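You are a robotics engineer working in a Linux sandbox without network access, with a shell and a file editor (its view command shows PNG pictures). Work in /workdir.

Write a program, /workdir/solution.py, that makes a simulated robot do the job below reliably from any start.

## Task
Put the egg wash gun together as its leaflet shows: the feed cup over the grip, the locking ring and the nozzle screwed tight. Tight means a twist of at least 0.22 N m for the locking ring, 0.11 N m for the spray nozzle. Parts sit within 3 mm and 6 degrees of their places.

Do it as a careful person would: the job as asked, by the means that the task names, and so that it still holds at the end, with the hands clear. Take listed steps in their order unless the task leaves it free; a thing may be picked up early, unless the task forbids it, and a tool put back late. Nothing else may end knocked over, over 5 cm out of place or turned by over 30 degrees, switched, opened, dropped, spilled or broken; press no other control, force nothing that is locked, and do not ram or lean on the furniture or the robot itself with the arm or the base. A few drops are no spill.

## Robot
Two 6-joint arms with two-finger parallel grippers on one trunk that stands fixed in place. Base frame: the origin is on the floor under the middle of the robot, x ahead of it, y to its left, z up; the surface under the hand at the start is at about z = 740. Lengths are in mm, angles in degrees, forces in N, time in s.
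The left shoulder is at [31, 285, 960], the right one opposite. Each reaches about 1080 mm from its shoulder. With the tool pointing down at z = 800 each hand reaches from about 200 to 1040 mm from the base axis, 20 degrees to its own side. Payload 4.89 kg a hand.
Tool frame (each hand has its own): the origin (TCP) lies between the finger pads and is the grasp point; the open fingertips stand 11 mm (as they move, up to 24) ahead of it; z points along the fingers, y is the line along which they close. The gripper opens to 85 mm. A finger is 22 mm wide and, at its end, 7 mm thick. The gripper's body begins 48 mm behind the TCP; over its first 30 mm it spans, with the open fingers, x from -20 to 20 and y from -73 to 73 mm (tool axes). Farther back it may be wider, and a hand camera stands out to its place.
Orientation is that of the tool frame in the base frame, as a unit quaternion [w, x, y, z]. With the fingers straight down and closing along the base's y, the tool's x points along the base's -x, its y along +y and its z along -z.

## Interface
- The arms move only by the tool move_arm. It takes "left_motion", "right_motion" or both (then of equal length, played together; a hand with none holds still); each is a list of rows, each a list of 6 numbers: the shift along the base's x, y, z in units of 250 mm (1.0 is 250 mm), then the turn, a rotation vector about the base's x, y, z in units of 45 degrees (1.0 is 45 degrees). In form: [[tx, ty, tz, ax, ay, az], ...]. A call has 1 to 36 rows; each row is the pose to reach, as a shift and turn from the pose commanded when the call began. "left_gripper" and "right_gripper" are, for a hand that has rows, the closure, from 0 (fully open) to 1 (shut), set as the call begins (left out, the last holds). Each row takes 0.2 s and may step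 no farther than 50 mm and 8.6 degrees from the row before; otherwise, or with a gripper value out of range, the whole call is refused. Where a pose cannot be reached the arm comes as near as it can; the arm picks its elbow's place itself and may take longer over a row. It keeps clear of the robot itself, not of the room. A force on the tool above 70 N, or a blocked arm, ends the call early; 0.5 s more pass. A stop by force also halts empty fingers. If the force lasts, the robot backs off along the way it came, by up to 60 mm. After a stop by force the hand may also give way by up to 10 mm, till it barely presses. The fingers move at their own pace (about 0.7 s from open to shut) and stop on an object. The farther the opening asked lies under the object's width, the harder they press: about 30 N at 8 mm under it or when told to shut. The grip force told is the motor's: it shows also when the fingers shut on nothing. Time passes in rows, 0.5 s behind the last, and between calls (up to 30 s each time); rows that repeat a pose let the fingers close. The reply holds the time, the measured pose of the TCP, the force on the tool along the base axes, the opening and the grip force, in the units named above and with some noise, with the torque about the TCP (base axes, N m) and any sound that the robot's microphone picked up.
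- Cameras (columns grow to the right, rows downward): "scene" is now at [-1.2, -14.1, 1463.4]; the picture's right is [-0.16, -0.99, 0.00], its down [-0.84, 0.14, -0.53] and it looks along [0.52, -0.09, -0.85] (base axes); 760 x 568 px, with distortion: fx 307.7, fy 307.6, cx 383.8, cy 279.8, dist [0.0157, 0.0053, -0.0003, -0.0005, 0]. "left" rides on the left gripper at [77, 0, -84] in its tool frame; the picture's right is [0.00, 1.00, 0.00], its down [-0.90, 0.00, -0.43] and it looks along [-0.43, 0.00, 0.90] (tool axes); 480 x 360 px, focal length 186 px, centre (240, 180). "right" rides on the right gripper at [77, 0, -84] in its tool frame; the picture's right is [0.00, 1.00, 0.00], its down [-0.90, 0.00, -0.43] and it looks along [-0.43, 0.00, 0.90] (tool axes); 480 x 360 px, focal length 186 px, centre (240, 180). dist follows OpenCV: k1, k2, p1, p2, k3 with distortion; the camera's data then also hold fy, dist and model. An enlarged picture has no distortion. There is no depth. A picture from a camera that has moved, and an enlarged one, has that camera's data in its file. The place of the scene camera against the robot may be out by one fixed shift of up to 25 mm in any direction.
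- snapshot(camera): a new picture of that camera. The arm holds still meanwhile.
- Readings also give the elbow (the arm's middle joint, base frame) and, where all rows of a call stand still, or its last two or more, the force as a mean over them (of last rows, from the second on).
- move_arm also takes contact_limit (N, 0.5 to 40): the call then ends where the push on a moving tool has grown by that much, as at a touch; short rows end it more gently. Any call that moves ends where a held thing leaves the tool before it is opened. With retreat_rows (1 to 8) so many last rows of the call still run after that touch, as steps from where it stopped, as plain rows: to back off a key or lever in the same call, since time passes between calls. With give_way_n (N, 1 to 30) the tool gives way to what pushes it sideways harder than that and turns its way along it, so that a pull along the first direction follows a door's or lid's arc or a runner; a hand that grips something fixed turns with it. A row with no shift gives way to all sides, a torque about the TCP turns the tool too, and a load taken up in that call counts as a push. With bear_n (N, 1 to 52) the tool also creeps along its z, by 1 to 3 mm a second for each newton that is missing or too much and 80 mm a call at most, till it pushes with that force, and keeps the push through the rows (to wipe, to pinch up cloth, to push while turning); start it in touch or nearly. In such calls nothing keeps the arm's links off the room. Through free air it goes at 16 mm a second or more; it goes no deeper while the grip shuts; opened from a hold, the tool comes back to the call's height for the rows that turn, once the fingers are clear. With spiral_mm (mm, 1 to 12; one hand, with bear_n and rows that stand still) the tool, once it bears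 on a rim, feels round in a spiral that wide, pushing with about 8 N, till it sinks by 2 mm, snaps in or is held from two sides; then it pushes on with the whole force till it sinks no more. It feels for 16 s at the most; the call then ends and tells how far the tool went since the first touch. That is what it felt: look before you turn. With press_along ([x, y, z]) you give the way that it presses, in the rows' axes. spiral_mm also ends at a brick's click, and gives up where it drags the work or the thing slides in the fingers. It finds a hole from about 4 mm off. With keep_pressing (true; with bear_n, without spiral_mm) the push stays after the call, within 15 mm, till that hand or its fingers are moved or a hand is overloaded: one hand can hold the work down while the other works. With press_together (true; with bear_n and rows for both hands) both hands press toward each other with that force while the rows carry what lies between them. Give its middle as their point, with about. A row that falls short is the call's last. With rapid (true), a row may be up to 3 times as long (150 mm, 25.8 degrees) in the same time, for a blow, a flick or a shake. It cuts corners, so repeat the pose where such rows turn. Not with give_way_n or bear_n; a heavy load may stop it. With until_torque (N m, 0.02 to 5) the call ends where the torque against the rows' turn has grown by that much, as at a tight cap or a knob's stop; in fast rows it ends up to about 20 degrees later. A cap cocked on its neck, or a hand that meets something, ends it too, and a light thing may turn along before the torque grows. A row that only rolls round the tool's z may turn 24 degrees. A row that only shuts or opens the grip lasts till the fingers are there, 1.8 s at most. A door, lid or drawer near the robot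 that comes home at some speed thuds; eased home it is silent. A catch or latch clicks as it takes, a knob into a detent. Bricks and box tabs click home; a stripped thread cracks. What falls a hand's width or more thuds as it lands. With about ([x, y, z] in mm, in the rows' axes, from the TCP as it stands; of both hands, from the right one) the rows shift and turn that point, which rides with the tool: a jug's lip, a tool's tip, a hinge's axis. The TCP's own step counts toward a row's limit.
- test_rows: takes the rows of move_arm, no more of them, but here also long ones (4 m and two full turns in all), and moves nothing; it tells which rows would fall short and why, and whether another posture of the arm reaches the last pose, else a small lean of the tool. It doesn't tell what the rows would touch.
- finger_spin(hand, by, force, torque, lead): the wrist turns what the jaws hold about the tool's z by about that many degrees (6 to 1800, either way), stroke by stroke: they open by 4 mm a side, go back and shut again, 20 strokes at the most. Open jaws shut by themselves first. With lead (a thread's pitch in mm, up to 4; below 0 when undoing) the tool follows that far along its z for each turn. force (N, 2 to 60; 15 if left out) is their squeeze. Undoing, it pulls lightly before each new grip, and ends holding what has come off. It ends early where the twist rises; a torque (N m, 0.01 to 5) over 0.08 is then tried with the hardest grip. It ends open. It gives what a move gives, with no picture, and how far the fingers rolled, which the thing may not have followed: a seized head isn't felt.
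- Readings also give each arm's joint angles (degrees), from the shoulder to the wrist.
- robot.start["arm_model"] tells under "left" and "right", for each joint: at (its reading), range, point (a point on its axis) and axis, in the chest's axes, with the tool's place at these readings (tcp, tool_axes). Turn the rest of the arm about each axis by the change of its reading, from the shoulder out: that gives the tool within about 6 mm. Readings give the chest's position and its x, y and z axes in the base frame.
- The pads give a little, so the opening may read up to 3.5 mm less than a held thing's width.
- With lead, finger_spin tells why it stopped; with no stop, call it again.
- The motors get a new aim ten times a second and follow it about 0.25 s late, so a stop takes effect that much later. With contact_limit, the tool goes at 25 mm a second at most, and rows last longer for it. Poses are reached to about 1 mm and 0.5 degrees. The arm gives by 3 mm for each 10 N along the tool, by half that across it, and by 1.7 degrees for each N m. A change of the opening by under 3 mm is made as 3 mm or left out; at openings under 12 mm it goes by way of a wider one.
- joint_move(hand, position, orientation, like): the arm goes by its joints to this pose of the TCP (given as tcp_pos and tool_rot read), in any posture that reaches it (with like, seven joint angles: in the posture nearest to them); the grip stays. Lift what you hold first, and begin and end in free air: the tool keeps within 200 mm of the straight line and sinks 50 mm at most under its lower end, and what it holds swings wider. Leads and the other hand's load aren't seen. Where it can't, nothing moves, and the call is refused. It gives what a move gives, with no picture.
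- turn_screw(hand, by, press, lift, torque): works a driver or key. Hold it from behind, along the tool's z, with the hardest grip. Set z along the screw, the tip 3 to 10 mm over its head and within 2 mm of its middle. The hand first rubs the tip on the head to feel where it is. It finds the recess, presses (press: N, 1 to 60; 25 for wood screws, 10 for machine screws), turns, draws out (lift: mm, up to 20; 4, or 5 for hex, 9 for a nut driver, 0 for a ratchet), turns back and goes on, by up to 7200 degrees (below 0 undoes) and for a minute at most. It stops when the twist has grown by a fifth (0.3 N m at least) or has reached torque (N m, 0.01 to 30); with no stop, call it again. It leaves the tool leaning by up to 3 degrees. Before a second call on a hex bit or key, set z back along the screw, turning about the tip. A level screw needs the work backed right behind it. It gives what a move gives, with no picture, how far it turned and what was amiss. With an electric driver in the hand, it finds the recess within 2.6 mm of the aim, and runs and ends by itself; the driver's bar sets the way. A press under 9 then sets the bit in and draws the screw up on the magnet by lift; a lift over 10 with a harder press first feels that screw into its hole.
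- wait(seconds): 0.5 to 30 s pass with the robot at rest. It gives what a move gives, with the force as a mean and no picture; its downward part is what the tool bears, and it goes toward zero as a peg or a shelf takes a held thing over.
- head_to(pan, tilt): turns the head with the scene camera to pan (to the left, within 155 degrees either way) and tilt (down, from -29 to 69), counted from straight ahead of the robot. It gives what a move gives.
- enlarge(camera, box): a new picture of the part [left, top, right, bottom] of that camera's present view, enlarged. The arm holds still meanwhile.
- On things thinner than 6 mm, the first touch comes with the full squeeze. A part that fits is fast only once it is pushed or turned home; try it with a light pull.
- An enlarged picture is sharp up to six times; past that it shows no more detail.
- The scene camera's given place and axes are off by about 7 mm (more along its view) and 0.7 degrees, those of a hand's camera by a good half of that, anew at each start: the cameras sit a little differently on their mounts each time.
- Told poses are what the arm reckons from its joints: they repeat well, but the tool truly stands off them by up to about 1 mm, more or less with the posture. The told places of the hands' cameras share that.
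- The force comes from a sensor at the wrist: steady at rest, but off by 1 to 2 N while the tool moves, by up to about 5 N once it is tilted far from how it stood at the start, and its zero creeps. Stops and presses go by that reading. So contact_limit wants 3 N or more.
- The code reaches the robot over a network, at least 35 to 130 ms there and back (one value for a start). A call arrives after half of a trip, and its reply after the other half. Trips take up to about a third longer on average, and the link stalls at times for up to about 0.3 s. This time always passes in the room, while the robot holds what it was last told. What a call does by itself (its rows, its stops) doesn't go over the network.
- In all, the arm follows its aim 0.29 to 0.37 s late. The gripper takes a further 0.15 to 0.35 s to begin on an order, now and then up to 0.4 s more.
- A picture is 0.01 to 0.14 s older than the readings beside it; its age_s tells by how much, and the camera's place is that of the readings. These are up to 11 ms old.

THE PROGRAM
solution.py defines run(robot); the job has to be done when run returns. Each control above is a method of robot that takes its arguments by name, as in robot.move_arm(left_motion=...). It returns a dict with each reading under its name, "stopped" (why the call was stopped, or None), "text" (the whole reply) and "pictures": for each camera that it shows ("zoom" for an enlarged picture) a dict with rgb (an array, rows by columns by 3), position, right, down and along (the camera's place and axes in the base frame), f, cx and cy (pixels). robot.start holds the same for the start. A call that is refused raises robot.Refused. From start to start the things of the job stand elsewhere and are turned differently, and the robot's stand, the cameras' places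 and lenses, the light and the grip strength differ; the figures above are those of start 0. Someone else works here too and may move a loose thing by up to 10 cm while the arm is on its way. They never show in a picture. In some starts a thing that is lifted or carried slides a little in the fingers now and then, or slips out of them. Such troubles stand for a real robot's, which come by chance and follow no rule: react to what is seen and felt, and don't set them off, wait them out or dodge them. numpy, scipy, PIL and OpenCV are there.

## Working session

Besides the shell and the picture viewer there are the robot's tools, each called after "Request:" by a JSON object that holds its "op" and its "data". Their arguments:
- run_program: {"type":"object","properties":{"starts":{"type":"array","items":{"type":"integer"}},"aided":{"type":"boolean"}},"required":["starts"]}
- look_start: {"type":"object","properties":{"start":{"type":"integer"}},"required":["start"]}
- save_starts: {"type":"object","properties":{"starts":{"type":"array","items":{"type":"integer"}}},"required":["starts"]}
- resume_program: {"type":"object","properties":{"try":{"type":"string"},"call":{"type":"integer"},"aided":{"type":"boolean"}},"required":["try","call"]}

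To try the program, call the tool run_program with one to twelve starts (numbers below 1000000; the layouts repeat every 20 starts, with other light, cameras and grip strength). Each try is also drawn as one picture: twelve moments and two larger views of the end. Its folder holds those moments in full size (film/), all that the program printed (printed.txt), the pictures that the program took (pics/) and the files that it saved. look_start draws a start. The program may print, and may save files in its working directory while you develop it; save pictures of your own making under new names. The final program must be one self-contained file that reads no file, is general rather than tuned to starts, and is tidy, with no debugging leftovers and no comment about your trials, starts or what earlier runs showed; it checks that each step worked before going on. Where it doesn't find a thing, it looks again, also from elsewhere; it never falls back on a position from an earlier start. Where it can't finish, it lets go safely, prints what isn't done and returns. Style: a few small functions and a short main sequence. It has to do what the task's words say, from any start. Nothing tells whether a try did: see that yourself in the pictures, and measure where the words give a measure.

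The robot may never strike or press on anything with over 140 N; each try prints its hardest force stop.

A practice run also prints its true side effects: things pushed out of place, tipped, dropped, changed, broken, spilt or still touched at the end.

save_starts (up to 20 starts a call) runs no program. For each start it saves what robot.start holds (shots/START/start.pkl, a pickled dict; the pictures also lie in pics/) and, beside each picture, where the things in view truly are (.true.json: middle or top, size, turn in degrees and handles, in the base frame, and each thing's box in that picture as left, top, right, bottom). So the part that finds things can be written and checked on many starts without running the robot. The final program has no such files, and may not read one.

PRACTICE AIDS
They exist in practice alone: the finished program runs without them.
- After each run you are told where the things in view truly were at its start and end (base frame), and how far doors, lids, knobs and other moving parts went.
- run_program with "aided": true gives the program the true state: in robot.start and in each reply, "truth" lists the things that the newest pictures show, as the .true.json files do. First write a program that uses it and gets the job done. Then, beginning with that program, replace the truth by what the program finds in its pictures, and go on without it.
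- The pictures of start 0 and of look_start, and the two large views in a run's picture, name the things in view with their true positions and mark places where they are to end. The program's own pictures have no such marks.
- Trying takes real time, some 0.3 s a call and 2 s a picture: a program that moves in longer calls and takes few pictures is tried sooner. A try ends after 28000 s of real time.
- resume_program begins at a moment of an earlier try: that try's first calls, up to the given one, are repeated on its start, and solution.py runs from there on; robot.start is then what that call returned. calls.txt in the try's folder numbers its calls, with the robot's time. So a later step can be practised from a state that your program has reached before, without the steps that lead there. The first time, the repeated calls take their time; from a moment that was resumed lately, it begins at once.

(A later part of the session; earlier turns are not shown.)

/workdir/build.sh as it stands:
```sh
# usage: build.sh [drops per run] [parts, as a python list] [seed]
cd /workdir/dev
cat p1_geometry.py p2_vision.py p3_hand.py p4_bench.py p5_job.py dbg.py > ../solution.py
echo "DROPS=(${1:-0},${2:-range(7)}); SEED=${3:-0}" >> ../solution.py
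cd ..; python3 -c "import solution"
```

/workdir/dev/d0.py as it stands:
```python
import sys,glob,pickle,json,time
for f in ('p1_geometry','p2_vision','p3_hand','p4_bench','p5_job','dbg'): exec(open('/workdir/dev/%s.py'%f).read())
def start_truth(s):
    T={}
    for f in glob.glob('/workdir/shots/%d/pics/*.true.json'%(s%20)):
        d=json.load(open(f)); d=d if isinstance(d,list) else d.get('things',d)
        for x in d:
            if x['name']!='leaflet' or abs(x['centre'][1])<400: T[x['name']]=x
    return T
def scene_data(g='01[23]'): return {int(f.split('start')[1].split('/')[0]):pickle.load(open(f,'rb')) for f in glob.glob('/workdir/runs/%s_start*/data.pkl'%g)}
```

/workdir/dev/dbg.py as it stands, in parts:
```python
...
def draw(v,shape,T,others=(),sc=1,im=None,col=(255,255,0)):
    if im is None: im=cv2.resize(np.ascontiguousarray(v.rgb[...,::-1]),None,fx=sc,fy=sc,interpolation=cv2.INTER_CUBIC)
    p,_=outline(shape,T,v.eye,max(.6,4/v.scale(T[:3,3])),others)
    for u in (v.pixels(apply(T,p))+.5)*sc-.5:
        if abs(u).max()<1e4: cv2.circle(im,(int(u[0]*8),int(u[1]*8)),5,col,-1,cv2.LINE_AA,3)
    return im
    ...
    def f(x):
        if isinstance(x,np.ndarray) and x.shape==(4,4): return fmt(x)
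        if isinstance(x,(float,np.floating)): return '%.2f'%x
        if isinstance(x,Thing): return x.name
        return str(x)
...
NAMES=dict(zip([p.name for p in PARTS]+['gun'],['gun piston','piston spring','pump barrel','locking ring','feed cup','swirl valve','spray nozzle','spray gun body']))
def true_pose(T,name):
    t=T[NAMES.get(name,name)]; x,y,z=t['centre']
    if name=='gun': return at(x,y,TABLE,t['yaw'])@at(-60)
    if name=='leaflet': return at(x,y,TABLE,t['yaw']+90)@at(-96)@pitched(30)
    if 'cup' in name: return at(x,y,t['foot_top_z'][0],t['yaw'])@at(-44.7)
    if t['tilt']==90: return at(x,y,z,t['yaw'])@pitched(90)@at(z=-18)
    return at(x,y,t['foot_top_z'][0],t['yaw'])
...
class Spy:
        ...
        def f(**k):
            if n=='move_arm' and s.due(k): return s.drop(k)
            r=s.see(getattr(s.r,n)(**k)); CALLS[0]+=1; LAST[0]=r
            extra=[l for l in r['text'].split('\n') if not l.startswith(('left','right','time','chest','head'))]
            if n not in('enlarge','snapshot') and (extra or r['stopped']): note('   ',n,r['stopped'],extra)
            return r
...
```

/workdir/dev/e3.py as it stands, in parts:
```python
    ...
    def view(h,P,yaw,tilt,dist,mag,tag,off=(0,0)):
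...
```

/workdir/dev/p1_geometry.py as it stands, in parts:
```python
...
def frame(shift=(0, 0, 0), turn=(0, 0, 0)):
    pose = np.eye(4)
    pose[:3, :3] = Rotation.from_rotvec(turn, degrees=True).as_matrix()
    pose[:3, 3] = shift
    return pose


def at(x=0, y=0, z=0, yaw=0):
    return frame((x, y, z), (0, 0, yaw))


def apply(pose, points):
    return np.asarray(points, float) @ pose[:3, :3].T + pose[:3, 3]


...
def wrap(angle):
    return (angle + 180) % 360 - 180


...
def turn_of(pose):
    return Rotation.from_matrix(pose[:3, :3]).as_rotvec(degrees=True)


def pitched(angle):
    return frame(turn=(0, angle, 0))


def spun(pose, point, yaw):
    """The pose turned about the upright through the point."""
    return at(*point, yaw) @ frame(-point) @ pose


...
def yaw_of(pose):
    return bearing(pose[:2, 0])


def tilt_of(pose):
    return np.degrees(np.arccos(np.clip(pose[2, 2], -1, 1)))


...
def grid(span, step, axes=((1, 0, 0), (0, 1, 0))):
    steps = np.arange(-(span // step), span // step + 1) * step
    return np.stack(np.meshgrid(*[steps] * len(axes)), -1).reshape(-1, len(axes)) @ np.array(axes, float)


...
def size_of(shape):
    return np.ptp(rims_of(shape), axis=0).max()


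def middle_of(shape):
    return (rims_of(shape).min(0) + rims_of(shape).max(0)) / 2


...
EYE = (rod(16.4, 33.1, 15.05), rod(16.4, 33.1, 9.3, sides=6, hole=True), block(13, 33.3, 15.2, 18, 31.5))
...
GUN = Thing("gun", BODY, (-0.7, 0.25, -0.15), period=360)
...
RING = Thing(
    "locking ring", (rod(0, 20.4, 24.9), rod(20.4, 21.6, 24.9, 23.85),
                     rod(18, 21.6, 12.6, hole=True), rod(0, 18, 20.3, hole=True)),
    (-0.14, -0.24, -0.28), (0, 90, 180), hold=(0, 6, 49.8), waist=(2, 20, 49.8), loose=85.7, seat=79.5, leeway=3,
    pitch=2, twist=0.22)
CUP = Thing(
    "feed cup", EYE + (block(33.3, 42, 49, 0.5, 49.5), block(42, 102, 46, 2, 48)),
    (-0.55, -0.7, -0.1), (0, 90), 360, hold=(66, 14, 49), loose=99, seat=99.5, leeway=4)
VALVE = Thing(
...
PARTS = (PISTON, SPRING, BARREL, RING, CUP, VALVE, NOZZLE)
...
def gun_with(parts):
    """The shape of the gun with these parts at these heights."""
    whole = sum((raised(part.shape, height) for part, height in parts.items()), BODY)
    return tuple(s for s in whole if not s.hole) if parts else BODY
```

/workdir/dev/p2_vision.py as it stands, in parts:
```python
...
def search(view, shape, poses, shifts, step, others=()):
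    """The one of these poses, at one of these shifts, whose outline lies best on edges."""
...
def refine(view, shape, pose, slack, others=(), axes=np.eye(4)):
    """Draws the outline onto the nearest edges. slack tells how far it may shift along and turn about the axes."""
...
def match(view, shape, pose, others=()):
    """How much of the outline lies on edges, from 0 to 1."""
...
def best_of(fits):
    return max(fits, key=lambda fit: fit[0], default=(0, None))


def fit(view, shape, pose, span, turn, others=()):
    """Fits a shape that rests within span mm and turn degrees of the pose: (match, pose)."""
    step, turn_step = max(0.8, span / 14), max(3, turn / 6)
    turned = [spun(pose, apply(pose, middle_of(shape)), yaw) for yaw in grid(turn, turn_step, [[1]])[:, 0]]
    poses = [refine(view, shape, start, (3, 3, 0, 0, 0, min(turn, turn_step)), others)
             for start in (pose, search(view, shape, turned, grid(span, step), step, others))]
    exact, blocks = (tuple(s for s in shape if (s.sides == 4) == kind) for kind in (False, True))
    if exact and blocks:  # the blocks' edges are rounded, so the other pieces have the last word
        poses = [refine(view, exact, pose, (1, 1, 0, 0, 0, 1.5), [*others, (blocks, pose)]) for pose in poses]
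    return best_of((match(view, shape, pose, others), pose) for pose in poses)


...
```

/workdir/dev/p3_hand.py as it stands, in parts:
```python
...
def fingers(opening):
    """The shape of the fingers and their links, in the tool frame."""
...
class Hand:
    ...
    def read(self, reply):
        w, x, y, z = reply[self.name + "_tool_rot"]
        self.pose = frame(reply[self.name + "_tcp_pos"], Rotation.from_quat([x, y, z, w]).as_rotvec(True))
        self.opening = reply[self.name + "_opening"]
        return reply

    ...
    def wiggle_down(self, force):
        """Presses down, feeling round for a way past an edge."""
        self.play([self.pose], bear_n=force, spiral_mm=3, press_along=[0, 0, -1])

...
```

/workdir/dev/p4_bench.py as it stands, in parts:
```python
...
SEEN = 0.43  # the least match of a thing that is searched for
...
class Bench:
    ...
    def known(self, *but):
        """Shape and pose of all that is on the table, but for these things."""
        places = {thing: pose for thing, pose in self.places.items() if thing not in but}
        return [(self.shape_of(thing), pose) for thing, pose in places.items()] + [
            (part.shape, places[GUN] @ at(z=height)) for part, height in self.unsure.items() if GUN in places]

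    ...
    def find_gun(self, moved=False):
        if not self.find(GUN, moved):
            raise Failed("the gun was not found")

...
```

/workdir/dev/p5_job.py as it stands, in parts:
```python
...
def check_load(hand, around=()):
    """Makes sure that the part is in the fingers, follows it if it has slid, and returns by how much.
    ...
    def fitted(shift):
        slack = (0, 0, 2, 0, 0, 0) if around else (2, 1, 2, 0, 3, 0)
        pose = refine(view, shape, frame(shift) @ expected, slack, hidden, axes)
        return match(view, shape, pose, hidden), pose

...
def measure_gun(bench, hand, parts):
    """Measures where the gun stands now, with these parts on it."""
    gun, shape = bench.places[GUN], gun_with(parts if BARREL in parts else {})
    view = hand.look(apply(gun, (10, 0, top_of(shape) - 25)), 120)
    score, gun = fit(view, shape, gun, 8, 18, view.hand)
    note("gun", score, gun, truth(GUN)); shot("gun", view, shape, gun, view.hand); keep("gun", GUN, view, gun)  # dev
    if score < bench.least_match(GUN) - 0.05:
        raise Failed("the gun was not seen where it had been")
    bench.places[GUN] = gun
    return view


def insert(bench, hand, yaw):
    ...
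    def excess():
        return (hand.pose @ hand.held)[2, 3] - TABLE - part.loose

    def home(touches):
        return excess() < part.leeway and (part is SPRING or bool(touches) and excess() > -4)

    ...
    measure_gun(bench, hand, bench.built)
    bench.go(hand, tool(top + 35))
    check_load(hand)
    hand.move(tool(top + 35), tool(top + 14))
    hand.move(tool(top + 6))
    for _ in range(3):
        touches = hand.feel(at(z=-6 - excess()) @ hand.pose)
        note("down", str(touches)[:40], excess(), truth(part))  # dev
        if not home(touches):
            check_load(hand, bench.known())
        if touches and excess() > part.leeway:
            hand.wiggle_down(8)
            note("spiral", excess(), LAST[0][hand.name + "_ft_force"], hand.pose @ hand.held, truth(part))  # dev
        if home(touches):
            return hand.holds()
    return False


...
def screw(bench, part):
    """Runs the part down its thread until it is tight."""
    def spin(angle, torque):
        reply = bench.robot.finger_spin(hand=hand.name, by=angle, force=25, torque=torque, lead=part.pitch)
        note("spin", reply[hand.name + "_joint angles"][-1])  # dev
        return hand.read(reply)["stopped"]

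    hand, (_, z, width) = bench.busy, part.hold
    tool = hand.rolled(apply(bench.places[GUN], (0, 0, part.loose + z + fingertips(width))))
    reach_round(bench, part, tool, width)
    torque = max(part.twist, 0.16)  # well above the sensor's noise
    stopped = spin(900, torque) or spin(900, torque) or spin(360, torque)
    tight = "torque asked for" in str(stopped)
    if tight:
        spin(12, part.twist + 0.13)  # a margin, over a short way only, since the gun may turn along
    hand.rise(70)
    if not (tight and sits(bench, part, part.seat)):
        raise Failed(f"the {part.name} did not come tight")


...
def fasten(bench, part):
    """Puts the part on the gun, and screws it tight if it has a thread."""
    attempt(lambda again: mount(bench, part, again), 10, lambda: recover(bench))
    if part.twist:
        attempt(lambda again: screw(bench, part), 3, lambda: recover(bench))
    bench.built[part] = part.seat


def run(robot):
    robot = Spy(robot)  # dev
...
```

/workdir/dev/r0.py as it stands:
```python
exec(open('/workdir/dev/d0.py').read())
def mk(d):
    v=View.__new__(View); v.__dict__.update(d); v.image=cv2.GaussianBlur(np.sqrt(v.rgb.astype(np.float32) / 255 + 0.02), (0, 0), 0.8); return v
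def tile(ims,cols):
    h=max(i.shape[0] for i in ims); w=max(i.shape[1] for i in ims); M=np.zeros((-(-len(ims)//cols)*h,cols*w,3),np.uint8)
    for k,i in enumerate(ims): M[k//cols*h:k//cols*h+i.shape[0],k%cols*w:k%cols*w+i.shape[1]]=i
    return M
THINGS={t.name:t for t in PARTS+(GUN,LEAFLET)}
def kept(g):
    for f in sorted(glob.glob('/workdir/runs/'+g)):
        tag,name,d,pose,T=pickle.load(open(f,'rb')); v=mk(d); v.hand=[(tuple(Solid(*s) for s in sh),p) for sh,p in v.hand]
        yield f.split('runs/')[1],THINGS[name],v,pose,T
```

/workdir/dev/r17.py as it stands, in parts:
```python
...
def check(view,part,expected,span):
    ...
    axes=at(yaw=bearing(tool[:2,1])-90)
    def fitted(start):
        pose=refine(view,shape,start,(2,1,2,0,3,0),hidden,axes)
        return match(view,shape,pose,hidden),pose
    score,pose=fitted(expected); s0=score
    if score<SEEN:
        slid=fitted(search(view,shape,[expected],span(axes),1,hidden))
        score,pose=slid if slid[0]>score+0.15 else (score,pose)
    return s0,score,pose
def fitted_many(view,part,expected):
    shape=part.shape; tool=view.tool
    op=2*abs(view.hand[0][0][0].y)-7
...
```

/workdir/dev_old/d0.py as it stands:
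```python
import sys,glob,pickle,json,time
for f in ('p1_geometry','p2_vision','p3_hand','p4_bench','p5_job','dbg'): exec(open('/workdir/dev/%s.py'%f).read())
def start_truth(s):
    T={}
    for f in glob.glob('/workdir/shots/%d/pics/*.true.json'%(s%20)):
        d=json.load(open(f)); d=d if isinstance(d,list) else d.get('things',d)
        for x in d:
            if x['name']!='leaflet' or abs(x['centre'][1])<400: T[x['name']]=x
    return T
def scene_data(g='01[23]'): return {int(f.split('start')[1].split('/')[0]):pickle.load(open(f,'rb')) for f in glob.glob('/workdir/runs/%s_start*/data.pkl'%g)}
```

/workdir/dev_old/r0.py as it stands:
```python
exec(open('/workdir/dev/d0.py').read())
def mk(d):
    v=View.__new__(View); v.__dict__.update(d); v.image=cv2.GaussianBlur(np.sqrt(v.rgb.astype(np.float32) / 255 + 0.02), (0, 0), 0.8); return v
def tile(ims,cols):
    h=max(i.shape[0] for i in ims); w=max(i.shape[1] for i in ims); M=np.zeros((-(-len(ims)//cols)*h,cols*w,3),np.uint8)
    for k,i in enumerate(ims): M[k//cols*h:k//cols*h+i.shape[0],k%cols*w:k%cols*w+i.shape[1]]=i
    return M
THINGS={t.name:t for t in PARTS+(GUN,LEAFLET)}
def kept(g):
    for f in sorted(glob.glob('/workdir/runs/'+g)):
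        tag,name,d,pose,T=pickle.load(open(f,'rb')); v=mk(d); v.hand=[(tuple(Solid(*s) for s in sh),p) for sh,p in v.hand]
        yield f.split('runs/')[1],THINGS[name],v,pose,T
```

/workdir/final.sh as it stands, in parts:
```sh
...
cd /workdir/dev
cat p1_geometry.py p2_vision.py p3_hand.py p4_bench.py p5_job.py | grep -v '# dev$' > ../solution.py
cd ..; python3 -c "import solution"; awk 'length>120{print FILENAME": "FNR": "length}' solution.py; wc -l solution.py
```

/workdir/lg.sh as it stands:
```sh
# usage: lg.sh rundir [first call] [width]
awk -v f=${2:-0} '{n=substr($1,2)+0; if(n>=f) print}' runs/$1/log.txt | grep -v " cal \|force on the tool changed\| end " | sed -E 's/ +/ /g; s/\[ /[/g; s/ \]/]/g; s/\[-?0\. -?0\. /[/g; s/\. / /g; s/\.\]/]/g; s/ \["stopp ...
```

```bash
cd /workdir; cat > cupstat.py <<'E'
import glob,re,sys
for d in sorted(x for p in sys.argv[1:] for x in glob.glob('runs/'+p+'*')):
    try: L=open(d+'/log.txt').read().split('\n')
    except: continue
    out=[];on=False;g=None
    for l in L:
        if ' pick ' in l: on='feed cup' in l
        if not on: continue
        m=re.match(r'#\d+ gun ([\d.]+) \[.*?\] \[.* (-?[\d.]+) *\] T:\[.*\] \[.* (-?[\d.]+)\] t',l)
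        if m and g is None: g=1; out.append('dyaw%.0f(%s)'%((float(m[2])-float(m[3])+180)%360-180,m[1]))
        m=re.match(r'#\d+ gripped [\d.]+ ([\d.]+)',l)
        if m: out.append('F%.0f'%float(m[1]))
        m=re.match(r'#\d+ (down|spiral) .*?(-?[\d.]+) (T:|\[).* t(\d+)$',l)
        if m: out.append('%s%.0f/t%s'%(m[1][0],float(m[2]),m[4]))
        if 'FAILED' in l: out.append('X')
    print(d[5:].replace('_start',':'),*out[:9])
E
python3 cupstat.py 055 056 057 060 067 | cut -c1-75 | paste - - | expand -t 62
```

```text
055:131 F18 dyaw1(0.55) d5/t3 s3/t4                           056:127
057:140 X F23 dyaw-1(0.49) d-0/t1                             057:141 F26 dyaw0(0.59) d-1/t1
057:142                                                       057:143 F29 dyaw-0(0.61) d1/t1
057:144 F32 dyaw-1(0.54) d-0/t1                               057:145 F33 dyaw1(0.54) d18/t0 s-1/t3
057:146 F30 dyaw-0(0.52) d18/t1 s-1/t4                        057:147 F22 dyaw0(0.48) d32/t0 s2/t11
057:148 F19 dyaw-0(0.59) d-2/t3                               057:149 F36 dyaw0(0.48) d0/t0
060:150 F27 X X X X X X X X                                   060:151 F38 dyaw0(0.55) d7/t1
060:152 F37 X F31 dyaw-0(0.59) d19/t1 s-1/t4                  060:153 F18 X F18 dyaw1(0.52) d1/t5
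060:154                                                       060:155 F30 dyaw-0(0.56) d-0/t1
060:156 F37 dyaw-0(0.51) d0/t1                                060:157
067:169 F27 dyaw0(0.55) d-0/t1                                067:170 F24 dyaw-0(0.51) d17/t1 s-1/t3
067:171 F17 dyaw-0(0.47) d2/t16 X X X X X X                   067:172 F42 dyaw-0(0.56) d17/t0 s-1/t4 X
067:173 F30 dyaw1(0.53) d17/t0 s-1/t4                         067:174 F43 dyaw-1(0.54) d-0/t0
067:175 F31 dyaw22(0.39) d19/t0 s17/t5 d16/t6 s15/t8 d13/t9 s8/t17 d6/t11                                                   067:176 F22 dyaw1(0.48) d17/t1 s-3/t4
067:177 F17 dyaw0(0.55) d-2/t3                                067:178 F18 dyaw20(0.42) d17/t4 s9/t9 d8/t9 s-4/t34 d-4/t35 X X
067:179 F27 dyaw2(0.51) d0/t1                                 067:180 F0 X F22 dyaw-0(0.55) d2/t7
```

```bash
cd /workdir; cat > dev/c2.py <<'E'
exec(open('/workdir/dev/r0.py').read())
ims=[]
for g in ('067_start175/k*_gun.pkl','067_start178/k*_gun.pkl'):
    L=list(kept(g)); names=[l[0] for l in L]
    for f,t,v,pose,T in L:
        tp=true_pose(T,'gun'); d=wrap(yaw_of(pose)-yaw_of(tp))
        if abs(d)>8 and len(ims)<(2 if '175' in g else 4):
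            sh=gun_with({p:p.seat for p in PARTS[:4]})
            print(f,round(d),[round(match(v,sh,spun(pose,pose[:3,3],-d+k),v.hand),2) for k in (-6,-3,0,3,6,12,d)])
            ims.append(cv2.resize(draw(v,sh,pose,v.hand),None,fx=.65,fy=.65,interpolation=cv2.INTER_AREA))
cv2.imwrite('/workdir/m.png',tile(ims,4))
E
python3 dev/c2.py; sh lg.sh 067_start175 186 150 | grep "spin\|gun\|sits" | head -9
cat > solution.py <<'E'
def run(robot):
    for w in (40,36,32,25,15,5,0,40):
        r=robot.move_arm(right_motion=[[0]*6]*6,right_gripper=1-w/85); print(w,r['right_opening'],r['right_grip_force'])
    a=robot.wait(seconds=1); robot.move_arm(right_motion=[[0,0,0.05,0,0,0]]*3); b=robot.wait(seconds=1); print(a['right_ft_force'],b['right_ft_force'],a['right_wrist_torque'],b['right_wrist_torque'])
E
```

```text
067_start175/k213_gun.pkl 25 [np.float32(0.4), np.float32(0.43), np.float32(0.5), np.float32(0.45), np.float32(0.42), np.float32(0.35), np.float32(0.3)]
067_start175/k229_gun.pkl 22 [np.float32(0.46), np.float32(0.52), np.float32(0.58), np.float32(0.53), np.float32(0.46), np.float32(0.41), np.float32(0.39)]
067_start178/k214_gun.pkl 20 [np.float32(0.42), np.float32(0.44), np.float32(0.54), np.float32(0.46), np.float32(0.42), np.float32(0.39), np.float32(0.39)]
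067_start178/k227_gun.pkl 20 [np.float32(0.49), np.float32(0.54), np.float32(0.61), np.float32(0.54), np.float32(0.49), np.float32(0.45), np.float32(0.42)]
#192 gun 0.55 [675.0 52.6] [-81.5] T:[675.6 53.4] [-82] t0
#202 gun 0.48 [675.3 52.5] [-81.6] T:[675.6 53.4] [-82] t0
#202 sits locking ring 0.65 -0.57 [675.3 52.6 825.1] [-81.6] T:[675 54 826] [90] t0
#207 finger_spin None ['fingers rolled: 870.0', 'strokes: 6']
#207 spin -149.6
#208 finger_spin the twist at the wrist rose to the torque asked for ['fingers rolled: 206.0', 'strokes: 4', 'stopped: the twist at the wrist rose to 
#208 spin -20.2
#209 finger_spin None ['fingers rolled: 12.0', 'strokes: 1']
#209 spin -32.2
```

View /workdir/m.png

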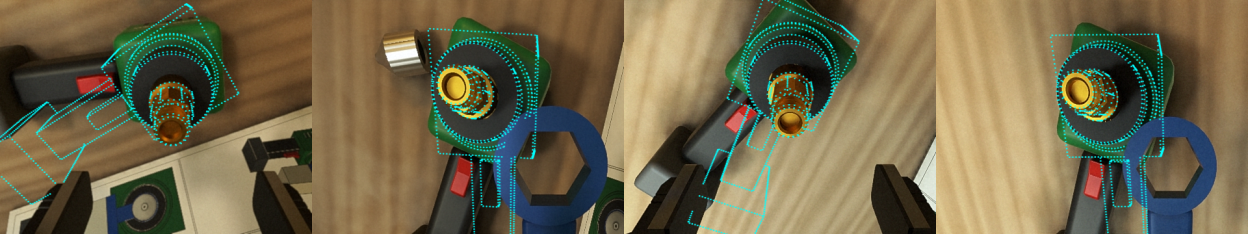

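Request:
{"op": "resume_program", "data": {"try": "067_start171", "call": 212, "aided": true}}

```text
start 171: the program ran to its end; ended at 600 s after 11 calls; force stops 0; side effects: gun cup is still touched; picture: runs/068_start171/film.png
truly, at the start (base frame, mm): spray gun body middle [488.0, 150.0, 786.0], turned 178.0 degrees; gun piston middle [385.0, 231.0, 766.0], turned 142.0 degrees; piston spring middle [438.0, 9.0, 750.0], turned -141.0 degrees; pump barrel middle [474.0, 318.0, 776.0], turned 80.0 degrees; feed cup middle [375.0, -190.0, 765.0], turned 82.0 degrees; swirl valve middle [492.0, 17.0, 748.0], turned 113.0 degrees; locking ring middle [536.0, 292.0, 751.0], turned -93.0 degrees; spray nozzle middle [448.0, 79.0, 754.0], turned -175.0 degrees; leaflet middle [792.0, 8.0, 873.0], turned -84.0 degrees
truly, at the end (base frame, mm): spray gun body middle [488.0, 151.0, 786.0], turned 178.0 degrees; pump barrel middle [548.0, 149.0, 853.0], turned 57.0 degrees; feed cup middle [376.0, -190.0, 777.0], turned 82.0 degrees; swirl valve middle [492.0, 17.0, 748.0], turned 113.0 degrees; locking ring middle [548.0, 149.0, 830.0], turned -123.0 degrees; spray nozzle middle [448.0, 79.0, 754.0], turned -175.0 degrees; cube tin middle [615.0, -510.0, 767.0], turned -90.0 degrees; leaflet middle [792.0, 8.0, 873.0], turned -84.0 degrees
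40 49.2 17.1
36 49.2 16.9
32 49.2 16.7
25 48.8 16.9
15 49.2 16.6
5 48.8 16.8
0 48.8 16.9
40 48.8 16.4
[-0.6, -0.3, -0.4] [-1.0, -0.4, -1.4] [0.05, -0.08, 0.01] [0.05, -0.15, 0.0]
```

```bash
cd /workdir; cat > dev/c3.py <<'E'
exec(open('/workdir/dev/r0.py').read())
sh=gun_with({p:p.seat for p in PARTS[:4]}); rounds=tuple(s for s in sh if s.sides!=4)
import itertools
ims=[]
for d in sorted(glob.glob('/workdir/runs/05[57]_*')+glob.glob('/workdir/runs/06[07]_*')):
    d=d.split('/')[-1]
    fs=sorted(glob.glob('/workdir/runs/'+d+'/k*_gun.pkl')+glob.glob('/workdir/runs/'+d+'/k*_load.pkl'))
    gun=None; first=True
    for f in fs:
        for f,t,v,pose,T in kept(f.split('runs/')[1]):
            if t is GUN: gun=pose; continue
            exp=v.hand[1][1]
            if t is not CUP or exp[2,3]<900 or not first: continue
            first=False
            hid=v.hand[:1]
            e=refine(v,EYE[:2],pose,(2,2,0,0,0,0),hid+[(CUP.shape[2:],pose)])
            e3=refine(v,EYE[:2],pose,(2,2,3,0,0,2),hid+[(CUP.shape[2:],pose)])
            g=refine(v,rounds,gun,(2,2,0,0,0,0),hid+[(CUP.shape,e)])
            R=gun[:3,:3].T
            print(d[9:],'held err',(R@(e-exp)[:3,3])[:2],'whole',(R@(pose-exp)[:3,3]),'e3',(R@(e3-exp)[:3,3]),'%.1f'%wrap(yaw_of(e3)-yaw_of(exp)),'gun err',(R@(g-gun)[:3,3])[:2],'rel',(R@((e-exp)-(g-gun))[:3,3])[:2],'m%.2f'%match(v,rounds,g,hid+[(CUP.shape,e)]))
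            if d[9:] in('171','147','180','170'): ims.append(cv2.resize(draw(v,rounds,g,hid+[(CUP.shape,e)],im=draw(v,EYE[:2],e,hid),col=(0,0,255)),None,fx=.7,fy=.7,interpolation=cv2.INTER_AREA))
cv2.imwrite('/workdir/m.png',tile(ims,4))
E
python3 dev/c3.py | sed -E 's/ +/ /g; s/([0-9]\.[0-9])[0-9]([] ])/\1\2/g'
```

```text
131 held err [-0.4 0.2 ] whole [0. 0. 0.] e3 [-0.4 0.1 0.3] -0.3 gun err [0.1 0.0] rel [-0.5 0.1] m0.50
140 held err [0.1 0.4 ] whole [0. 0. 0.] e3 [0.1 0.3 0.0] -0.6 gun err [-0.1 0.3] rel [0.3 0.0] m0.51
141 held err [-0.4 0.2] whole [0. 0. 0.] e3 [-0.4 0.2 0.3] -0.1 gun err [ 0.1 -0.0] rel [-0.5 0.3] m0.55
143 held err [0.7 0.2 ] whole [0. 0. 0.] e3 [ 0.6 -0.2 -2.4] 0.0 gun err [ 0.1 -0.0] rel [0.6 0.2] m0.56
144 held err [-0.5 -1.3] whole [0. 0. 0.] e3 [-0.5 -1.3 0.0] 0.2 gun err [0.0 0.0] rel [-0.5 -1.3] m0.60
145 held err [-1.0 1.0] whole [0. 0. 0.] e3 [-1.0 1. 0.3] -0.7 gun err [-0.0 -0.0] rel [-0.9 1.0] m0.53
146 held err [-1.2 -0.3] whole [0. 0. 0.] e3 [-1.2 -0.3 0.4 ] 0.4 gun err [ 0.1 -0.0] rel [-1.4 -0.3] m0.60
147 held err [-1.8 0.5] whole [0. 0. 0.] e3 [-1.5 0.3 0.1] 0.4 gun err [0.4 0.3] rel [-2.2 0.2 ] m0.47
148 held err [1.0 1.5 ] whole [0. 0. 0.] e3 [0.9 1.4 0.6] 0.1 gun err [0.1 0.2] rel [0.9 1.2] m0.59
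149 held err [-0.2 0.0] whole [0. 0. 0.] e3 [ 1.2 -0.7 0.0] 0.2 gun err [0.3 0.1] rel [-0.6 -0.0] m0.52
151 held err [0.7 0.5 ] whole [0. 0. 0.] e3 [ 0.3 0.7 -7.5] 0.2 gun err [ 0.3 -0.0] rel [0.3 0.5] m0.51
152 held err [-0.4 0.4] whole [0. 0. 0.] e3 [-0.4 0.4 0.2] -0.1 gun err [ 0.3 -0.0] rel [-0.7 0.4] m0.61
153 held err [-0.6 -0.5] whole [0. 0. 0.] e3 [-0.6 -0.5 0.2] -0.3 gun err [-0.3 0.0] rel [-0.3 -0.5] m0.57
155 held err [-0.2 -0.9 ] whole [0. 0. 0.] e3 [-0.3 -0.9 0.6] 0.5 gun err [0.0 0.1 ] rel [-0.3 -1. ] m0.58
156 held err [-1.2 -1.3] whole [0. 0. 0.] e3 [-1.2 -1.1 0.9] 0.1 gun err [ 0.3 -0.1] rel [-1.6 -1.2 ] m0.62
169 held err [-0.1 -1.2] whole [0. 0. 0.] e3 [-0.1 -1.2 0.2] 0.1 gun err [0.6 0.3] rel [-0.8 -1.6] m0.52
170 held err [1.2 0.8] whole [0. 0. 0.] e3 [1.1 0.9 0.6] -0.6 gun err [1.0 0.0] rel [0.1 0.8] m0.58
171 held err [ 0.1 -0.2] whole [0. 0. 0.] e3 [ 0.2 -0.2 -0.2] -1.1 gun err [0.2 0.0] rel [-0.1 -0.3] m0.49
172 held err [-0.7 0.7] whole [0. 0. 0.] e3 [-0.7 0.7 0.1] -0.4 gun err [0.0 0.0] rel [-0.7 0.6] m0.51
173 held err [-0.4 -0.5] whole [0. 0. 0.] e3 [-0.4 -0.4 0.9] -0.4 gun err [-0.0 0.2] rel [-0.3 -0.8] m0.63
174 held err [-0.2 -1.0] whole [0. 0. 0.] e3 [-0.2 -1.0 0.3] 0.2 gun err [-0.0 -0.0] rel [-0.1 -1.0] m0.58
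175 held err [-1.0 -0.3] whole [0. 0. 0.] e3 [-1.0 -0.3 0.7] -0.1 gun err [-0.1 0.1] rel [-0.8 -0.4] m0.52
176 held err [1.2 1.3] whole [0. 0. 0.] e3 [ 1.2 1.3 -0.7] -0.1 gun err [0.6 0.0] rel [0.5 1.2] m0.57
177 held err [-0.1 0.2] whole [0. 0. 0.] e3 [-0.2 0.2 0.8] -0.3 gun err [ 0.2 -0.1] rel [-0.4 0.4] m0.63
178 held err [ 0.2 -0.1] whole [0. 0. 0.] e3 [ 0.2 -0.1 0.1] 0.0 gun err [ 0.4 -0.0] rel [-0.1 -0.1] m0.51
179 held err [-0.1 -0.1] whole [0. 0. 0.] e3 [-0.1 -0.1 0.1] 0.1 gun err [0.4 0.0] rel [-0.5 -0.1] m0.57
180 held err [0.2 0.5] whole [0. 0. 0.] e3 [0.2 0.5 0.6] 0.3 gun err [-0.0 0.0] rel [0.3 0.4] m0.57
```

View /workdir/m.png

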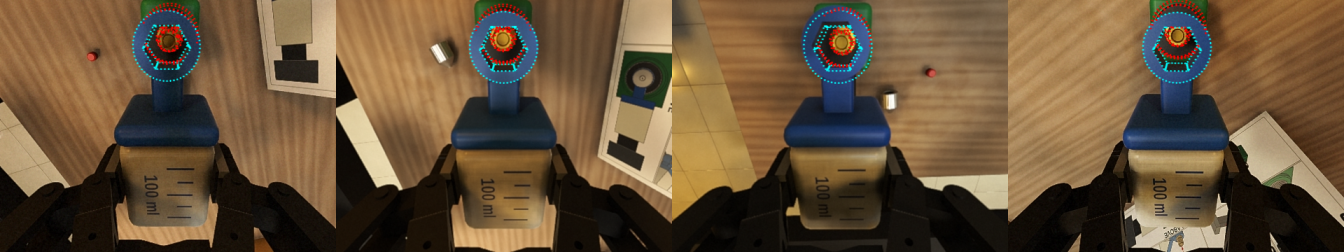

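```bash
cd /workdir; python3 - <<'E'
def sub(f,a,b):
    s=open('dev/'+f).read(); assert s.count(a)==1,(f,a,s.count(a))
    open('dev/'+f,'w').write(s.replace(a,b))
sub('p5_job.py','fit(view, shape, gun, 8, 18, view.hand)','fit(view, shape, gun, 8, 36, view.hand)')
sub('p5_job.py','spin(12, part.twist + 0.13)','spin(8, part.twist + 0.13)')
E
sed -n '/^def check_load/,/^def release/p' dev/p5_job.py | cut -c1-330; sed -n '/^def insert/,/^def put_on/p' dev/p5_job.py | grep -n dev
cat > dev/c4.py <<'E'
exec(open('/workdir/dev/r0.py').read())
E=[]
for d in ('067_start17[0-9]',):
    last=None
    for f,t,v,pose,T in kept(d+'/k*_gun.pkl'):
        tp=true_pose(T,'gun')
        if norm(tp[:2,3]-pose[:2,3])>4: continue
        n=sum(T[NAMES[p.name]]['centre'][2]>810 and norm(np.array(T[NAMES[p.name]]['centre'][:2])-tp[:2,3])<(50 if p is CUP else 5) and T[NAMES[p.name]]['centre'][2]<900 for p in PARTS[2:] if NAMES[p.name] in T)
        if n!=2: continue
        sh=gun_with({p:p.seat for p in PARTS[:4]}); out=[]
        for off in (0,-13,21,-27,33):
            t0=time.time(); s,p=fit(v,sh,spun(pose,pose[:3,3],wrap(yaw_of(tp)-yaw_of(pose))+off)@at(1,1),8,36,v.hand); out.append(round(wrap(yaw_of(p)-yaw_of(tp)),1))
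        E.append(out)
print(len(E),time.time()-t0); E=np.array(E); print(np.abs(E).max(0), E[np.abs(E).max(1)>2])
E
python3 dev/c4.py
```

```text
def check_load(hand, around=()):
    """Makes sure that the part is in the fingers, follows it if it has slid, and returns by how much.

    After a touch, the things around it are given: they may hide it, and only its height is measured.
    """
    part, shape = hand.load, hand.load.shape
    view = hand.look(apply(hand.pose @ hand.held, middle_of(shape)), size_of(shape) + 30)
    hidden = [(fingers(hand.opening) + fingers(hand.opening - 2.4), hand.pose), *around]  # the pads' edges don't count
    expected, axes = hand.pose @ hand.held, at(yaw=bearing(hand.pose[:2, 1]) - 90)

    def fitted(shift):
        slack = (0, 0, 2, 0, 0, 0) if around else (2, 1, 2, 0, 3, 0)
        pose = refine(view, shape, frame(shift) @ expected, slack, hidden, axes)
        return match(view, shape, pose, hidden), pose

    score, pose = fitted((0, 0, 0))
    if score < SEEN:
        slid = best_of(map(fitted, grid(10 + size_of(shape) / 7, 2, [(0, 0, 1)])))
        score, pose = slid if slid[0] > score + 0.15 else (score, pose)
    slide = apply(pose, middle_of(shape)) - apply(expected, middle_of(shape))
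    across = norm(np.cross(slide, unit(pose[:3, 3] - view.eye)))  # the depth is the least sure
    note("load", part, score, hand.opening, slide, "x%.1f t%.1f" % (across, turn_of(inv(hand.pose) @ pose @ inv(hand.held))[1]), "exp", expected, truth(part)); shot("load", view, shape, pose, hidden); keep("load", part, view, expected)  # dev
    seen = score > THERE - 0.05
    if not hand.holds() or not (seen or around):
        raise Failed(f"the {part.name} slipped in the fingers")
    if not seen or across < 1.5 and norm(slide) < 4.5 and norm(turn_of(pose @ inv(expected))) < 2.5:
        return 0
    note("adopted")  # dev
    hand.held = inv(hand.pose) @ pose
    return norm(slide)


def release(hand):
23:        note("down", str(touches)[:40], excess(), truth(part))  # dev
28:            note("spiral", excess(), LAST[0][hand.name + "_ft_force"], hand.pose @ hand.held, truth(part))  # dev
Still running in the background as job /tmp/bash_jobs.1000/34736fb6f27a (pid 13292).
```

```bash
cd /workdir; cat /tmp/bash_jobs.1000/34736fb6f27a/stdout | tail -3 | cut -c1-200; ps aux | grep c4.py | head -2; ls runs/067_start17*/k*_gun.pkl | wc -l
```

```text
def release(hand):
23:        note("down", str(touches)[:40], excess(), truth(part))  # dev
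28:            note("spiral", excess(), LAST[0][hand.name + "_ft_force"], hand.pose @ hand.held, truth(part))  # dev
agent    13522  0.0  0.0   4320  2600 ?        S    03:28   0:00 grep c4.py
192
```

```bash
cd /workdir; kill -- -$(cat /tmp/bash_jobs.1000/34736fb6f27a/pid); python3 - <<'E'
def sub(f,a,b):
    s=open('dev/'+f).read(); assert s.count(a)==1,(f,a,s.count(a))
    open('dev/'+f,'w').write(s.replace(a,b))
sub('p5_job.py','''    After a touch, the things around it are given: they may hide it, and only its height is measured.
''','''    After a touch, the things around it are given: they may hide it, and only its height is measured.
    The cup always shows well; a push on its eye makes it pivot between the fingers.
''')
sub('p5_job.py','''    def fitted(shift):
        slack = (0, 0, 2, 0, 0, 0) if around else (2, 1, 2, 0, 3, 0)
        pose = refine(view, shape, frame(shift) @ expected, slack, hidden, axes)
        return match(view, shape, pose, hidden), pose

    score, pose = fitted((0, 0, 0))
    if score < SEEN:
        slid = best_of(map(fitted, grid(10 + size_of(shape) / 7, 2, [(0, 0, 1)])))
''','''    def fitted(start):
        slack = (0, 0, 2, 0, 0, 0) if around and part is not CUP else (2, 1, 2, 0, 3, 0)
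        pose = refine(view, shape, start, slack, hidden, axes)
        return match(view, shape, pose, hidden), pose

    angles = range(-12, 40, 4) if part is CUP else [0]
    score, pose = best_of(fitted(hand.pose @ pitched(angle) @ hand.held) for angle in angles)
    if score < SEEN:
        slid = best_of(fitted(frame(shift) @ expected) for shift in grid(10 + size_of(shape) / 7, 2, [(0, 0, 1)]))
''')
sub('p5_job.py','''    if not seen or across < 1.5 and norm(slide) < 4.5 and norm(turn_of(pose @ inv(expected))) < 2.5:
''','''    slight = across < 1.5 and norm(slide) < 4.5 and norm(turn_of(pose @ inv(expected))) < 2.5
    if not seen or slight and part is not CUP:
''')
E
cat > dev/c5.py <<'E'
exec(open('/workdir/dev/r0.py').read())
import types
LOG[0]=None
def note(*a): pass
for d in ('067_start175','067_start178','067_start176','067_start170','067_start172','057_start147'):
    gun=None
    for f in sorted(glob.glob('/workdir/runs/'+d+'/k*_gun.pkl')+glob.glob('/workdir/runs/'+d+'/k*_load.pkl')):
        for f,t,v,pose,T in kept(f.split('runs/')[1]):
            if t is GUN: gun=true_pose(T,'gun'); continue
            if t is not CUP or pose[2,3]<800: continue
            h=types.SimpleNamespace(load=CUP,pose=v.tool,held=inv(v.tool)@pose,opening=49,look=lambda *a:v,holds=lambda:True)
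            t0=time.time()
            try: check_load(h,[(gun_with({p:p.seat for p in PARTS[:4]}),gun)] if pose[2,3]<900 else ())
            except Failed as e: print(e)
            P=h.pose@h.held; c=T['feed cup']
            print(f[9:17],'tilt %.1f (%d) pitch %.1f mid z %.1f (%d) eye excess %.1f %.1fs'%(tilt_of(P),c['tilt'],turn_of(inv(h.pose)@P@inv(inv(v.tool)@pose))[1],apply(P,middle_of(CUP.shape))[2],c['centre'][2],apply(P,(0,0,25))[2]-25-839,time.time()-t0))
E
sed -i "s/for d in ('067_start17\[0-9\]',):/for d in ('067_start17[1358]',):/; s/        if n!=2: continue/        if n!=2 or sum(x==f[:12] for x in SEENF)>1: continue\n        SEENF.append(f[:12])/; s/^E=\[\]/E=[]; SEENF=[]/" dev/c4.py
(timeout 500 python3 dev/c4.py > c4.out 2>&1 &) ; timeout 500 python3 dev/c5.py; sleep 45; cat c4.out
```

```text
175/k231 tilt 0.5 (0) pitch 0.6 mid z 949.3 (950) eye excess 85.7 2.1s
175/k235 tilt 1.7 (0) pitch 1.5 mid z 884.2 (884) eye excess 21.5 3.4s
175/k238 tilt 6.8 (6) pitch 2.6 mid z 878.1 (878) eye excess 19.3 4.3s
175/k241 tilt 9.7 (9) pitch 5.3 mid z 876.3 (876) eye excess 19.7 3.3s
175/k247 tilt 14.9 (11) pitch 14.8 mid z 954.8 (955) eye excess 101.9 1.9s
175/k251 tilt 14.7 (11) pitch 14.7 mid z 876.2 (876) eye excess 23.2 3.8s
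178/k229 tilt 1.3 (2) pitch -1.5 mid z 934.7 (935) eye excess 69.8 6.9s
178/k233 tilt 3.9 (4) pitch 3.7 mid z 882.9 (884) eye excess 21.9 3.4s
178/k236 tilt 4.8 (9) pitch 3.5 mid z 872.3 (876) eye excess 11.9 3.4s
178/k239 tilt 20.2 (35) pitch 9.6 mid z 852.6 (864) eye excess 3.6 8.0s
178/k244 tilt 32.6 (24) pitch 32.5 mid z 964.8 (962) eye excess 124.2 4.6s
176/k295 tilt 0.3 (0) pitch -0.3 mid z 948.9 (950) eye excess 84.7 1.5s
176/k299 tilt 1.2 (1) pitch 1.0 mid z 881.3 (882) eye excess 18.3 4.2s
170/k227 tilt 0.5 (0) pitch 0.3 mid z 949.0 (949) eye excess 85.4 2.5s
170/k231 tilt 1.6 (1) pitch 1.4 mid z 881.2 (882) eye excess 18.4 3.3s
172/k236 tilt 0.4 (0) pitch 0.4 mid z 948.1 (949) eye excess 84.4 2.1s
172/k240 tilt 0.1 (0) pitch 0.0 mid z 881.2 (882) eye excess 17.1 3.2s
147/k238 tilt 1.7 (0) pitch 1.4 mid z 948.2 (949) eye excess 85.5 1.8s
147/k242 tilt 0.5 (0) pitch 0.7 mid z 894.3 (896) eye excess 30.7 2.5s
```

```bash
cd /workdir; cat c4.out; python3 - <<'E'
def sub(f,a,b):
    s=open('dev/'+f).read(); assert s.count(a)==1,(f,a,s.count(a))
    open('dev/'+f,'w').write(s.replace(a,b))
sub('p5_job.py','''    angles = range(-12, 40, 4) if part is CUP else [0]
    score, pose = best_of(fitted(hand.pose @ pitched(angle) @ hand.held) for angle in angles)
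''','''    score, pose = fitted(expected)
    if part is CUP:
        starts = [hand.pose @ pitched(angle) @ hand.held for angle in range(-8, 37, 2)]
        start = search(view, shape, starts, grid(5, 1, axes[:3, [0, 2]].T), 1, hidden)
        score, pose = best_of([(score, pose), fitted(start)])
''')
E
sed -i "s/^def note(\*a): pass/SC=[0]\ndef note(*a):\n    if a[0]=='load': SC[0]=a[2]/; s/print(f\[9:17\],/print(f[9:17],'%.2f'%SC[0],/" dev/c5.py; timeout 500 python3 dev/c5.py
```

```text
175/k231 0.60 tilt 0.5 (0) pitch 0.6 mid z 949.3 (950) eye excess 85.7 0.6s
175/k235 0.60 tilt 1.1 (0) pitch 0.8 mid z 883.8 (884) eye excess 20.6 0.9s
175/k238 0.64 tilt 6.8 (6) pitch 2.6 mid z 878.1 (878) eye excess 19.2 0.9s
175/k241 0.60 tilt 8.6 (9) pitch 4.2 mid z 875.5 (876) eye excess 18.0 0.8s
175/k247 0.59 tilt 11.5 (11) pitch 11.5 mid z 954.5 (955) eye excess 99.2 0.6s
175/k251 0.61 tilt 11.4 (11) pitch 11.4 mid z 875.9 (876) eye excess 20.5 1.0s
178/k229 0.44 tilt 7.8 (2) pitch -8.0 mid z 939.2 (935) eye excess 69.3 0.6s
178/k233 0.63 tilt 3.9 (4) pitch 3.6 mid z 882.9 (884) eye excess 21.9 1.1s
178/k236 0.63 tilt 9.7 (9) pitch 8.5 mid z 875.8 (876) eye excess 19.2 1.3s
178/k239 0.49 tilt 39.7 (35) pitch 29.2 mid z 862.2 (864) eye excess 26.0 1.2s
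178/k244 0.46 tilt 28.6 (24) pitch 28.5 mid z 963.7 (962) eye excess 120.4 0.8s
176/k295 0.64 tilt 0.3 (0) pitch -0.3 mid z 948.9 (950) eye excess 84.7 0.7s
176/k299 0.66 tilt 1.2 (1) pitch 1.0 mid z 881.3 (882) eye excess 18.3 1.3s
170/k227 0.64 tilt 0.4 (0) pitch 0.2 mid z 948.9 (949) eye excess 85.2 0.7s
170/k231 0.61 tilt 0.7 (1) pitch 0.5 mid z 881.3 (882) eye excess 17.9 1.2s
172/k236 0.55 tilt 0.4 (0) pitch 0.4 mid z 948.1 (949) eye excess 84.4 0.9s
172/k240 0.56 tilt 0.7 (0) pitch 0.8 mid z 880.8 (882) eye excess 17.3 1.2s
147/k238 0.57 tilt 0.6 (0) pitch 0.3 mid z 948.5 (949) eye excess 85.0 0.7s
147/k242 0.58 tilt 1.1 (0) pitch 1.3 mid z 895.6 (896) eye excess 32.4 1.2s
```

```bash
cd /workdir; cat c4.out; python3 - <<'E'
def sub(f,a,b):
    s=open('dev/'+f).read(); assert s.count(a)==1,(f,a,s.count(a))
    open('dev/'+f,'w').write(s.replace(a,b))
blk='''    if part is CUP:
        starts = [hand.pose @ pitched(angle) @ hand.held for angle in range(-8, 37, 2)]
        start = search(view, shape, starts, grid(5, 1, axes[:3, [0, 2]].T), 1, hidden)
        score, pose = best_of([(score, pose), fitted(start)])
'''
sub('p5_job.py',blk,'')
sub('p5_job.py','    slide = apply(pose, middle_of(shape)) - ',blk+'    slide = apply(pose, middle_of(shape)) - ')
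sub('p5_job.py','''        if touches and excess() > part.leeway:
            hand.wiggle_down(8)
''','''        if tilt_of(hand.pose @ hand.held) > 8:
            break
        if touches and excess() > part.leeway:
            hand.wiggle_down(8)
            if part is CUP:
                check_load(hand, bench.known())
''')
sub('p5_job.py','        if not home(touches):\n','        if part is CUP or not home(touches):\n')
sub('p1_geometry.py','loose=99, seat=99.5, leeway=4','loose=99, seat=99.5, leeway=10')
E
timeout 500 python3 dev/c5.py | grep 178; sed -n '/^def insert/,/^def put_on/p' dev/p5_job.py | tail -25 | cut -c1-150; sleep 120; cat c4.out; ps aux | grep c4.py | head -1 | cut -c1-100
```

```text
8 4.30159330368042
[ 1.2 11.5 21.4 27.5 39.8] [[ -0.3  -3.7  15.2 -21.4  33.7]
 [ -0.   -4.9  20.9 -20.4  38.3]
 [  0.3  -5.5  14.7 -26.3  26.9]
 [  0.9 -11.5  21.  -20.6  39.2]
 [  0.2  -7.   21.4 -27.   32.8]
 [  0.8  -6.5  14.9 -26.9  26.8]
 [  0.1  -6.7  20.8 -26.6  39.1]
 [  1.2  -5.7  15.  -27.5  39.8]]
178/k229 0.60 tilt 1.3 (2) pitch -1.5 mid z 934.7 (935) eye excess 69.8 4.0s
178/k233 0.63 tilt 3.9 (4) pitch 3.6 mid z 882.9 (884) eye excess 21.9 0.8s
178/k236 0.63 tilt 9.7 (9) pitch 8.5 mid z 875.8 (876) eye excess 19.2 1.9s
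178/k239 0.49 tilt 39.7 (35) pitch 29.2 mid z 862.2 (864) eye excess 26.0 6.9s
178/k244 0.46 tilt 28.6 (24) pitch 28.5 mid z 963.7 (962) eye excess 120.4 5.0s
    above = tool(top + 35)
    bench.go(hand, hand.rolled(above[:3, 3], roll=hand.roll(above)) @ at(-25, 40))
    measure_gun(bench, hand, bench.built)
    bench.go(hand, tool(top + 35))
    check_load(hand)
    hand.move(tool(top + 35), tool(top + 14))
    hand.move(tool(top + 6))
    for _ in range(3):
        touches = hand.feel(at(z=-6 - excess()) @ hand.pose)
        note("down", str(touches)[:40], excess(), truth(part))  # dev
        if part is CUP or not home(touches):
            check_load(hand, bench.known())
        if tilt_of(hand.pose @ hand.held) > 8:
            break
        if touches and excess() > part.leeway:
            hand.wiggle_down(8)
            if part is CUP:
                check_load(hand, bench.known())
            note("spiral", excess(), LAST[0][hand.name + "_ft_force"], hand.pose @ hand.held, truth(part))  # dev
        if home(touches):
            return hand.holds()
    return False


def put_on(bench, move):
8 4.30159330368042
[ 1.2 11.5 21.4 27.5 39.8] [[ -0.3  -3.7  15.2 -21.4  33.7]
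 [ -0.   -4.9  20.9 -20.4  38.3]
 [  0.3  -5.5  14.7 -26.3  26.9]
 [  0.9 -11.5  21.  -20.6  39.2]
 [  0.2  -7.   21.4 -27.   32.8]
 [  0.8  -6.5  14.9 -26.9  26.8]
 [  0.1  -6.7  20.8 -26.6  39.1]
 [  1.2  -5.7  15.  -27.5  39.8]]
agent    13718  0.0  0.0   4320  2688 ?        S    03:34   0:00 grep c4.py
```

```bash
cd /workdir; python3 - <<'E'
def sub(f,a,b):
    s=open('dev/'+f).read(); assert s.count(a)==1,(f,a,s.count(a))
    open('dev/'+f,'w').write(s.replace(a,b))
sub('p2_vision.py','''def fit(view, shape, pose, span, turn, others=()):
    """Fits a shape that rests within span mm and turn degrees of the pose: (match, pose)."""
''','''def fit(view, shape, pose, span, turn, others=(), pivot=None):
    """Fits a shape within span mm of the pose, and turn degrees about its middle or the pivot: (match, pose)."""
    pivot = apply(pose, middle_of(shape)) if pivot is None else pivot
''')
sub('p2_vision.py','spun(pose, apply(pose, middle_of(shape)), yaw) for yaw in grid(turn','spun(pose, pivot, yaw) for yaw in grid(turn')
sub('p2_vision.py','max(3, turn / 6)','max(3, turn / 6)')
sub('p5_job.py','fit(view, shape, gun, 8, 36, view.hand)','fit(view, shape, gun, 8, 30, view.hand, gun[:3, 3])')
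E
sed -i "s/s,p=fit(v,sh,spun(pose,pose\[:3,3\],wrap(yaw_of(tp)-yaw_of(pose))+off)@at(1,1),8,36,v.hand)/g=spun(pose,pose[:3,3],wrap(yaw_of(tp)-yaw_of(pose))+off)@at(1,1); s,p=fit(v,sh,g,8,30,v.hand,g[:3,3])/; s/(0,-13,21,-27,33)/(-7.5,12.5,22,-27.5)/; s/print(np.abs(E).max(0), E\[np.abs(E).max(1)>2\])/print(E.tolist())/" dev/c4.py; sed 's/17\[1358\]/17[0246]/' dev/c4.py > dev/c6.py; (timeout 550 python3 dev/c6.py > c4.out 2>&1 &); timeout 550 python3 dev/c4.py; sleep 15; cat c4.out
```

```text
8 5.247251749038696
[[-0.4, -0.3, 0.4, -0.3], [-1.2, -1.2, -1.2, -1.2], [-1.5, -1.5, -1.5, -1.5], [-3.5, 2.6, 0.9, 2.8], [1.6, 1.7, 1.6, 1.6], [-1.9, 2.2, 2.2, 2.1], [2.4, 2.6, 1.0, 2.6], [1.8, 1.7, 1.7, 1.8]]
8 3.8810575008392334
[[1.0, -1.5, -1.6, -1.6], [1.3, -1.6, -2.0, 1.5], [1.3, 1.3, 1.2, 1.3], [1.7, 1.6, 1.2, 1.7], [-1.2, -1.1, -1.1, -1.1], [-6.3, -1.2, -8.3, -8.1], [1.9, -0.6, -1.4, -0.2], [-1.7, -7.2, -2.4, -0.8]]
```

```bash
cd /workdir; python3 - <<'E'
def sub(f,a,b):
    s=open('dev/'+f).read(); assert s.count(a)==1,(f,a,s.count(a))
    open('dev/'+f,'w').write(s.replace(a,b))
sub('p5_job.py','gun, 8, 30, view.hand, gun[:3, 3])','gun, 8, 24, view.hand, gun[:3, 3])')
sub('p5_job.py','''    bench.built[part] = part.seat
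''','''    bench.built[part] = part.seat
    if part is RING:  # the gun may have turned along, and the cup needs its yaw
        bench.find_gun()
''')
E
sh build.sh
```

```text
(no output)
```

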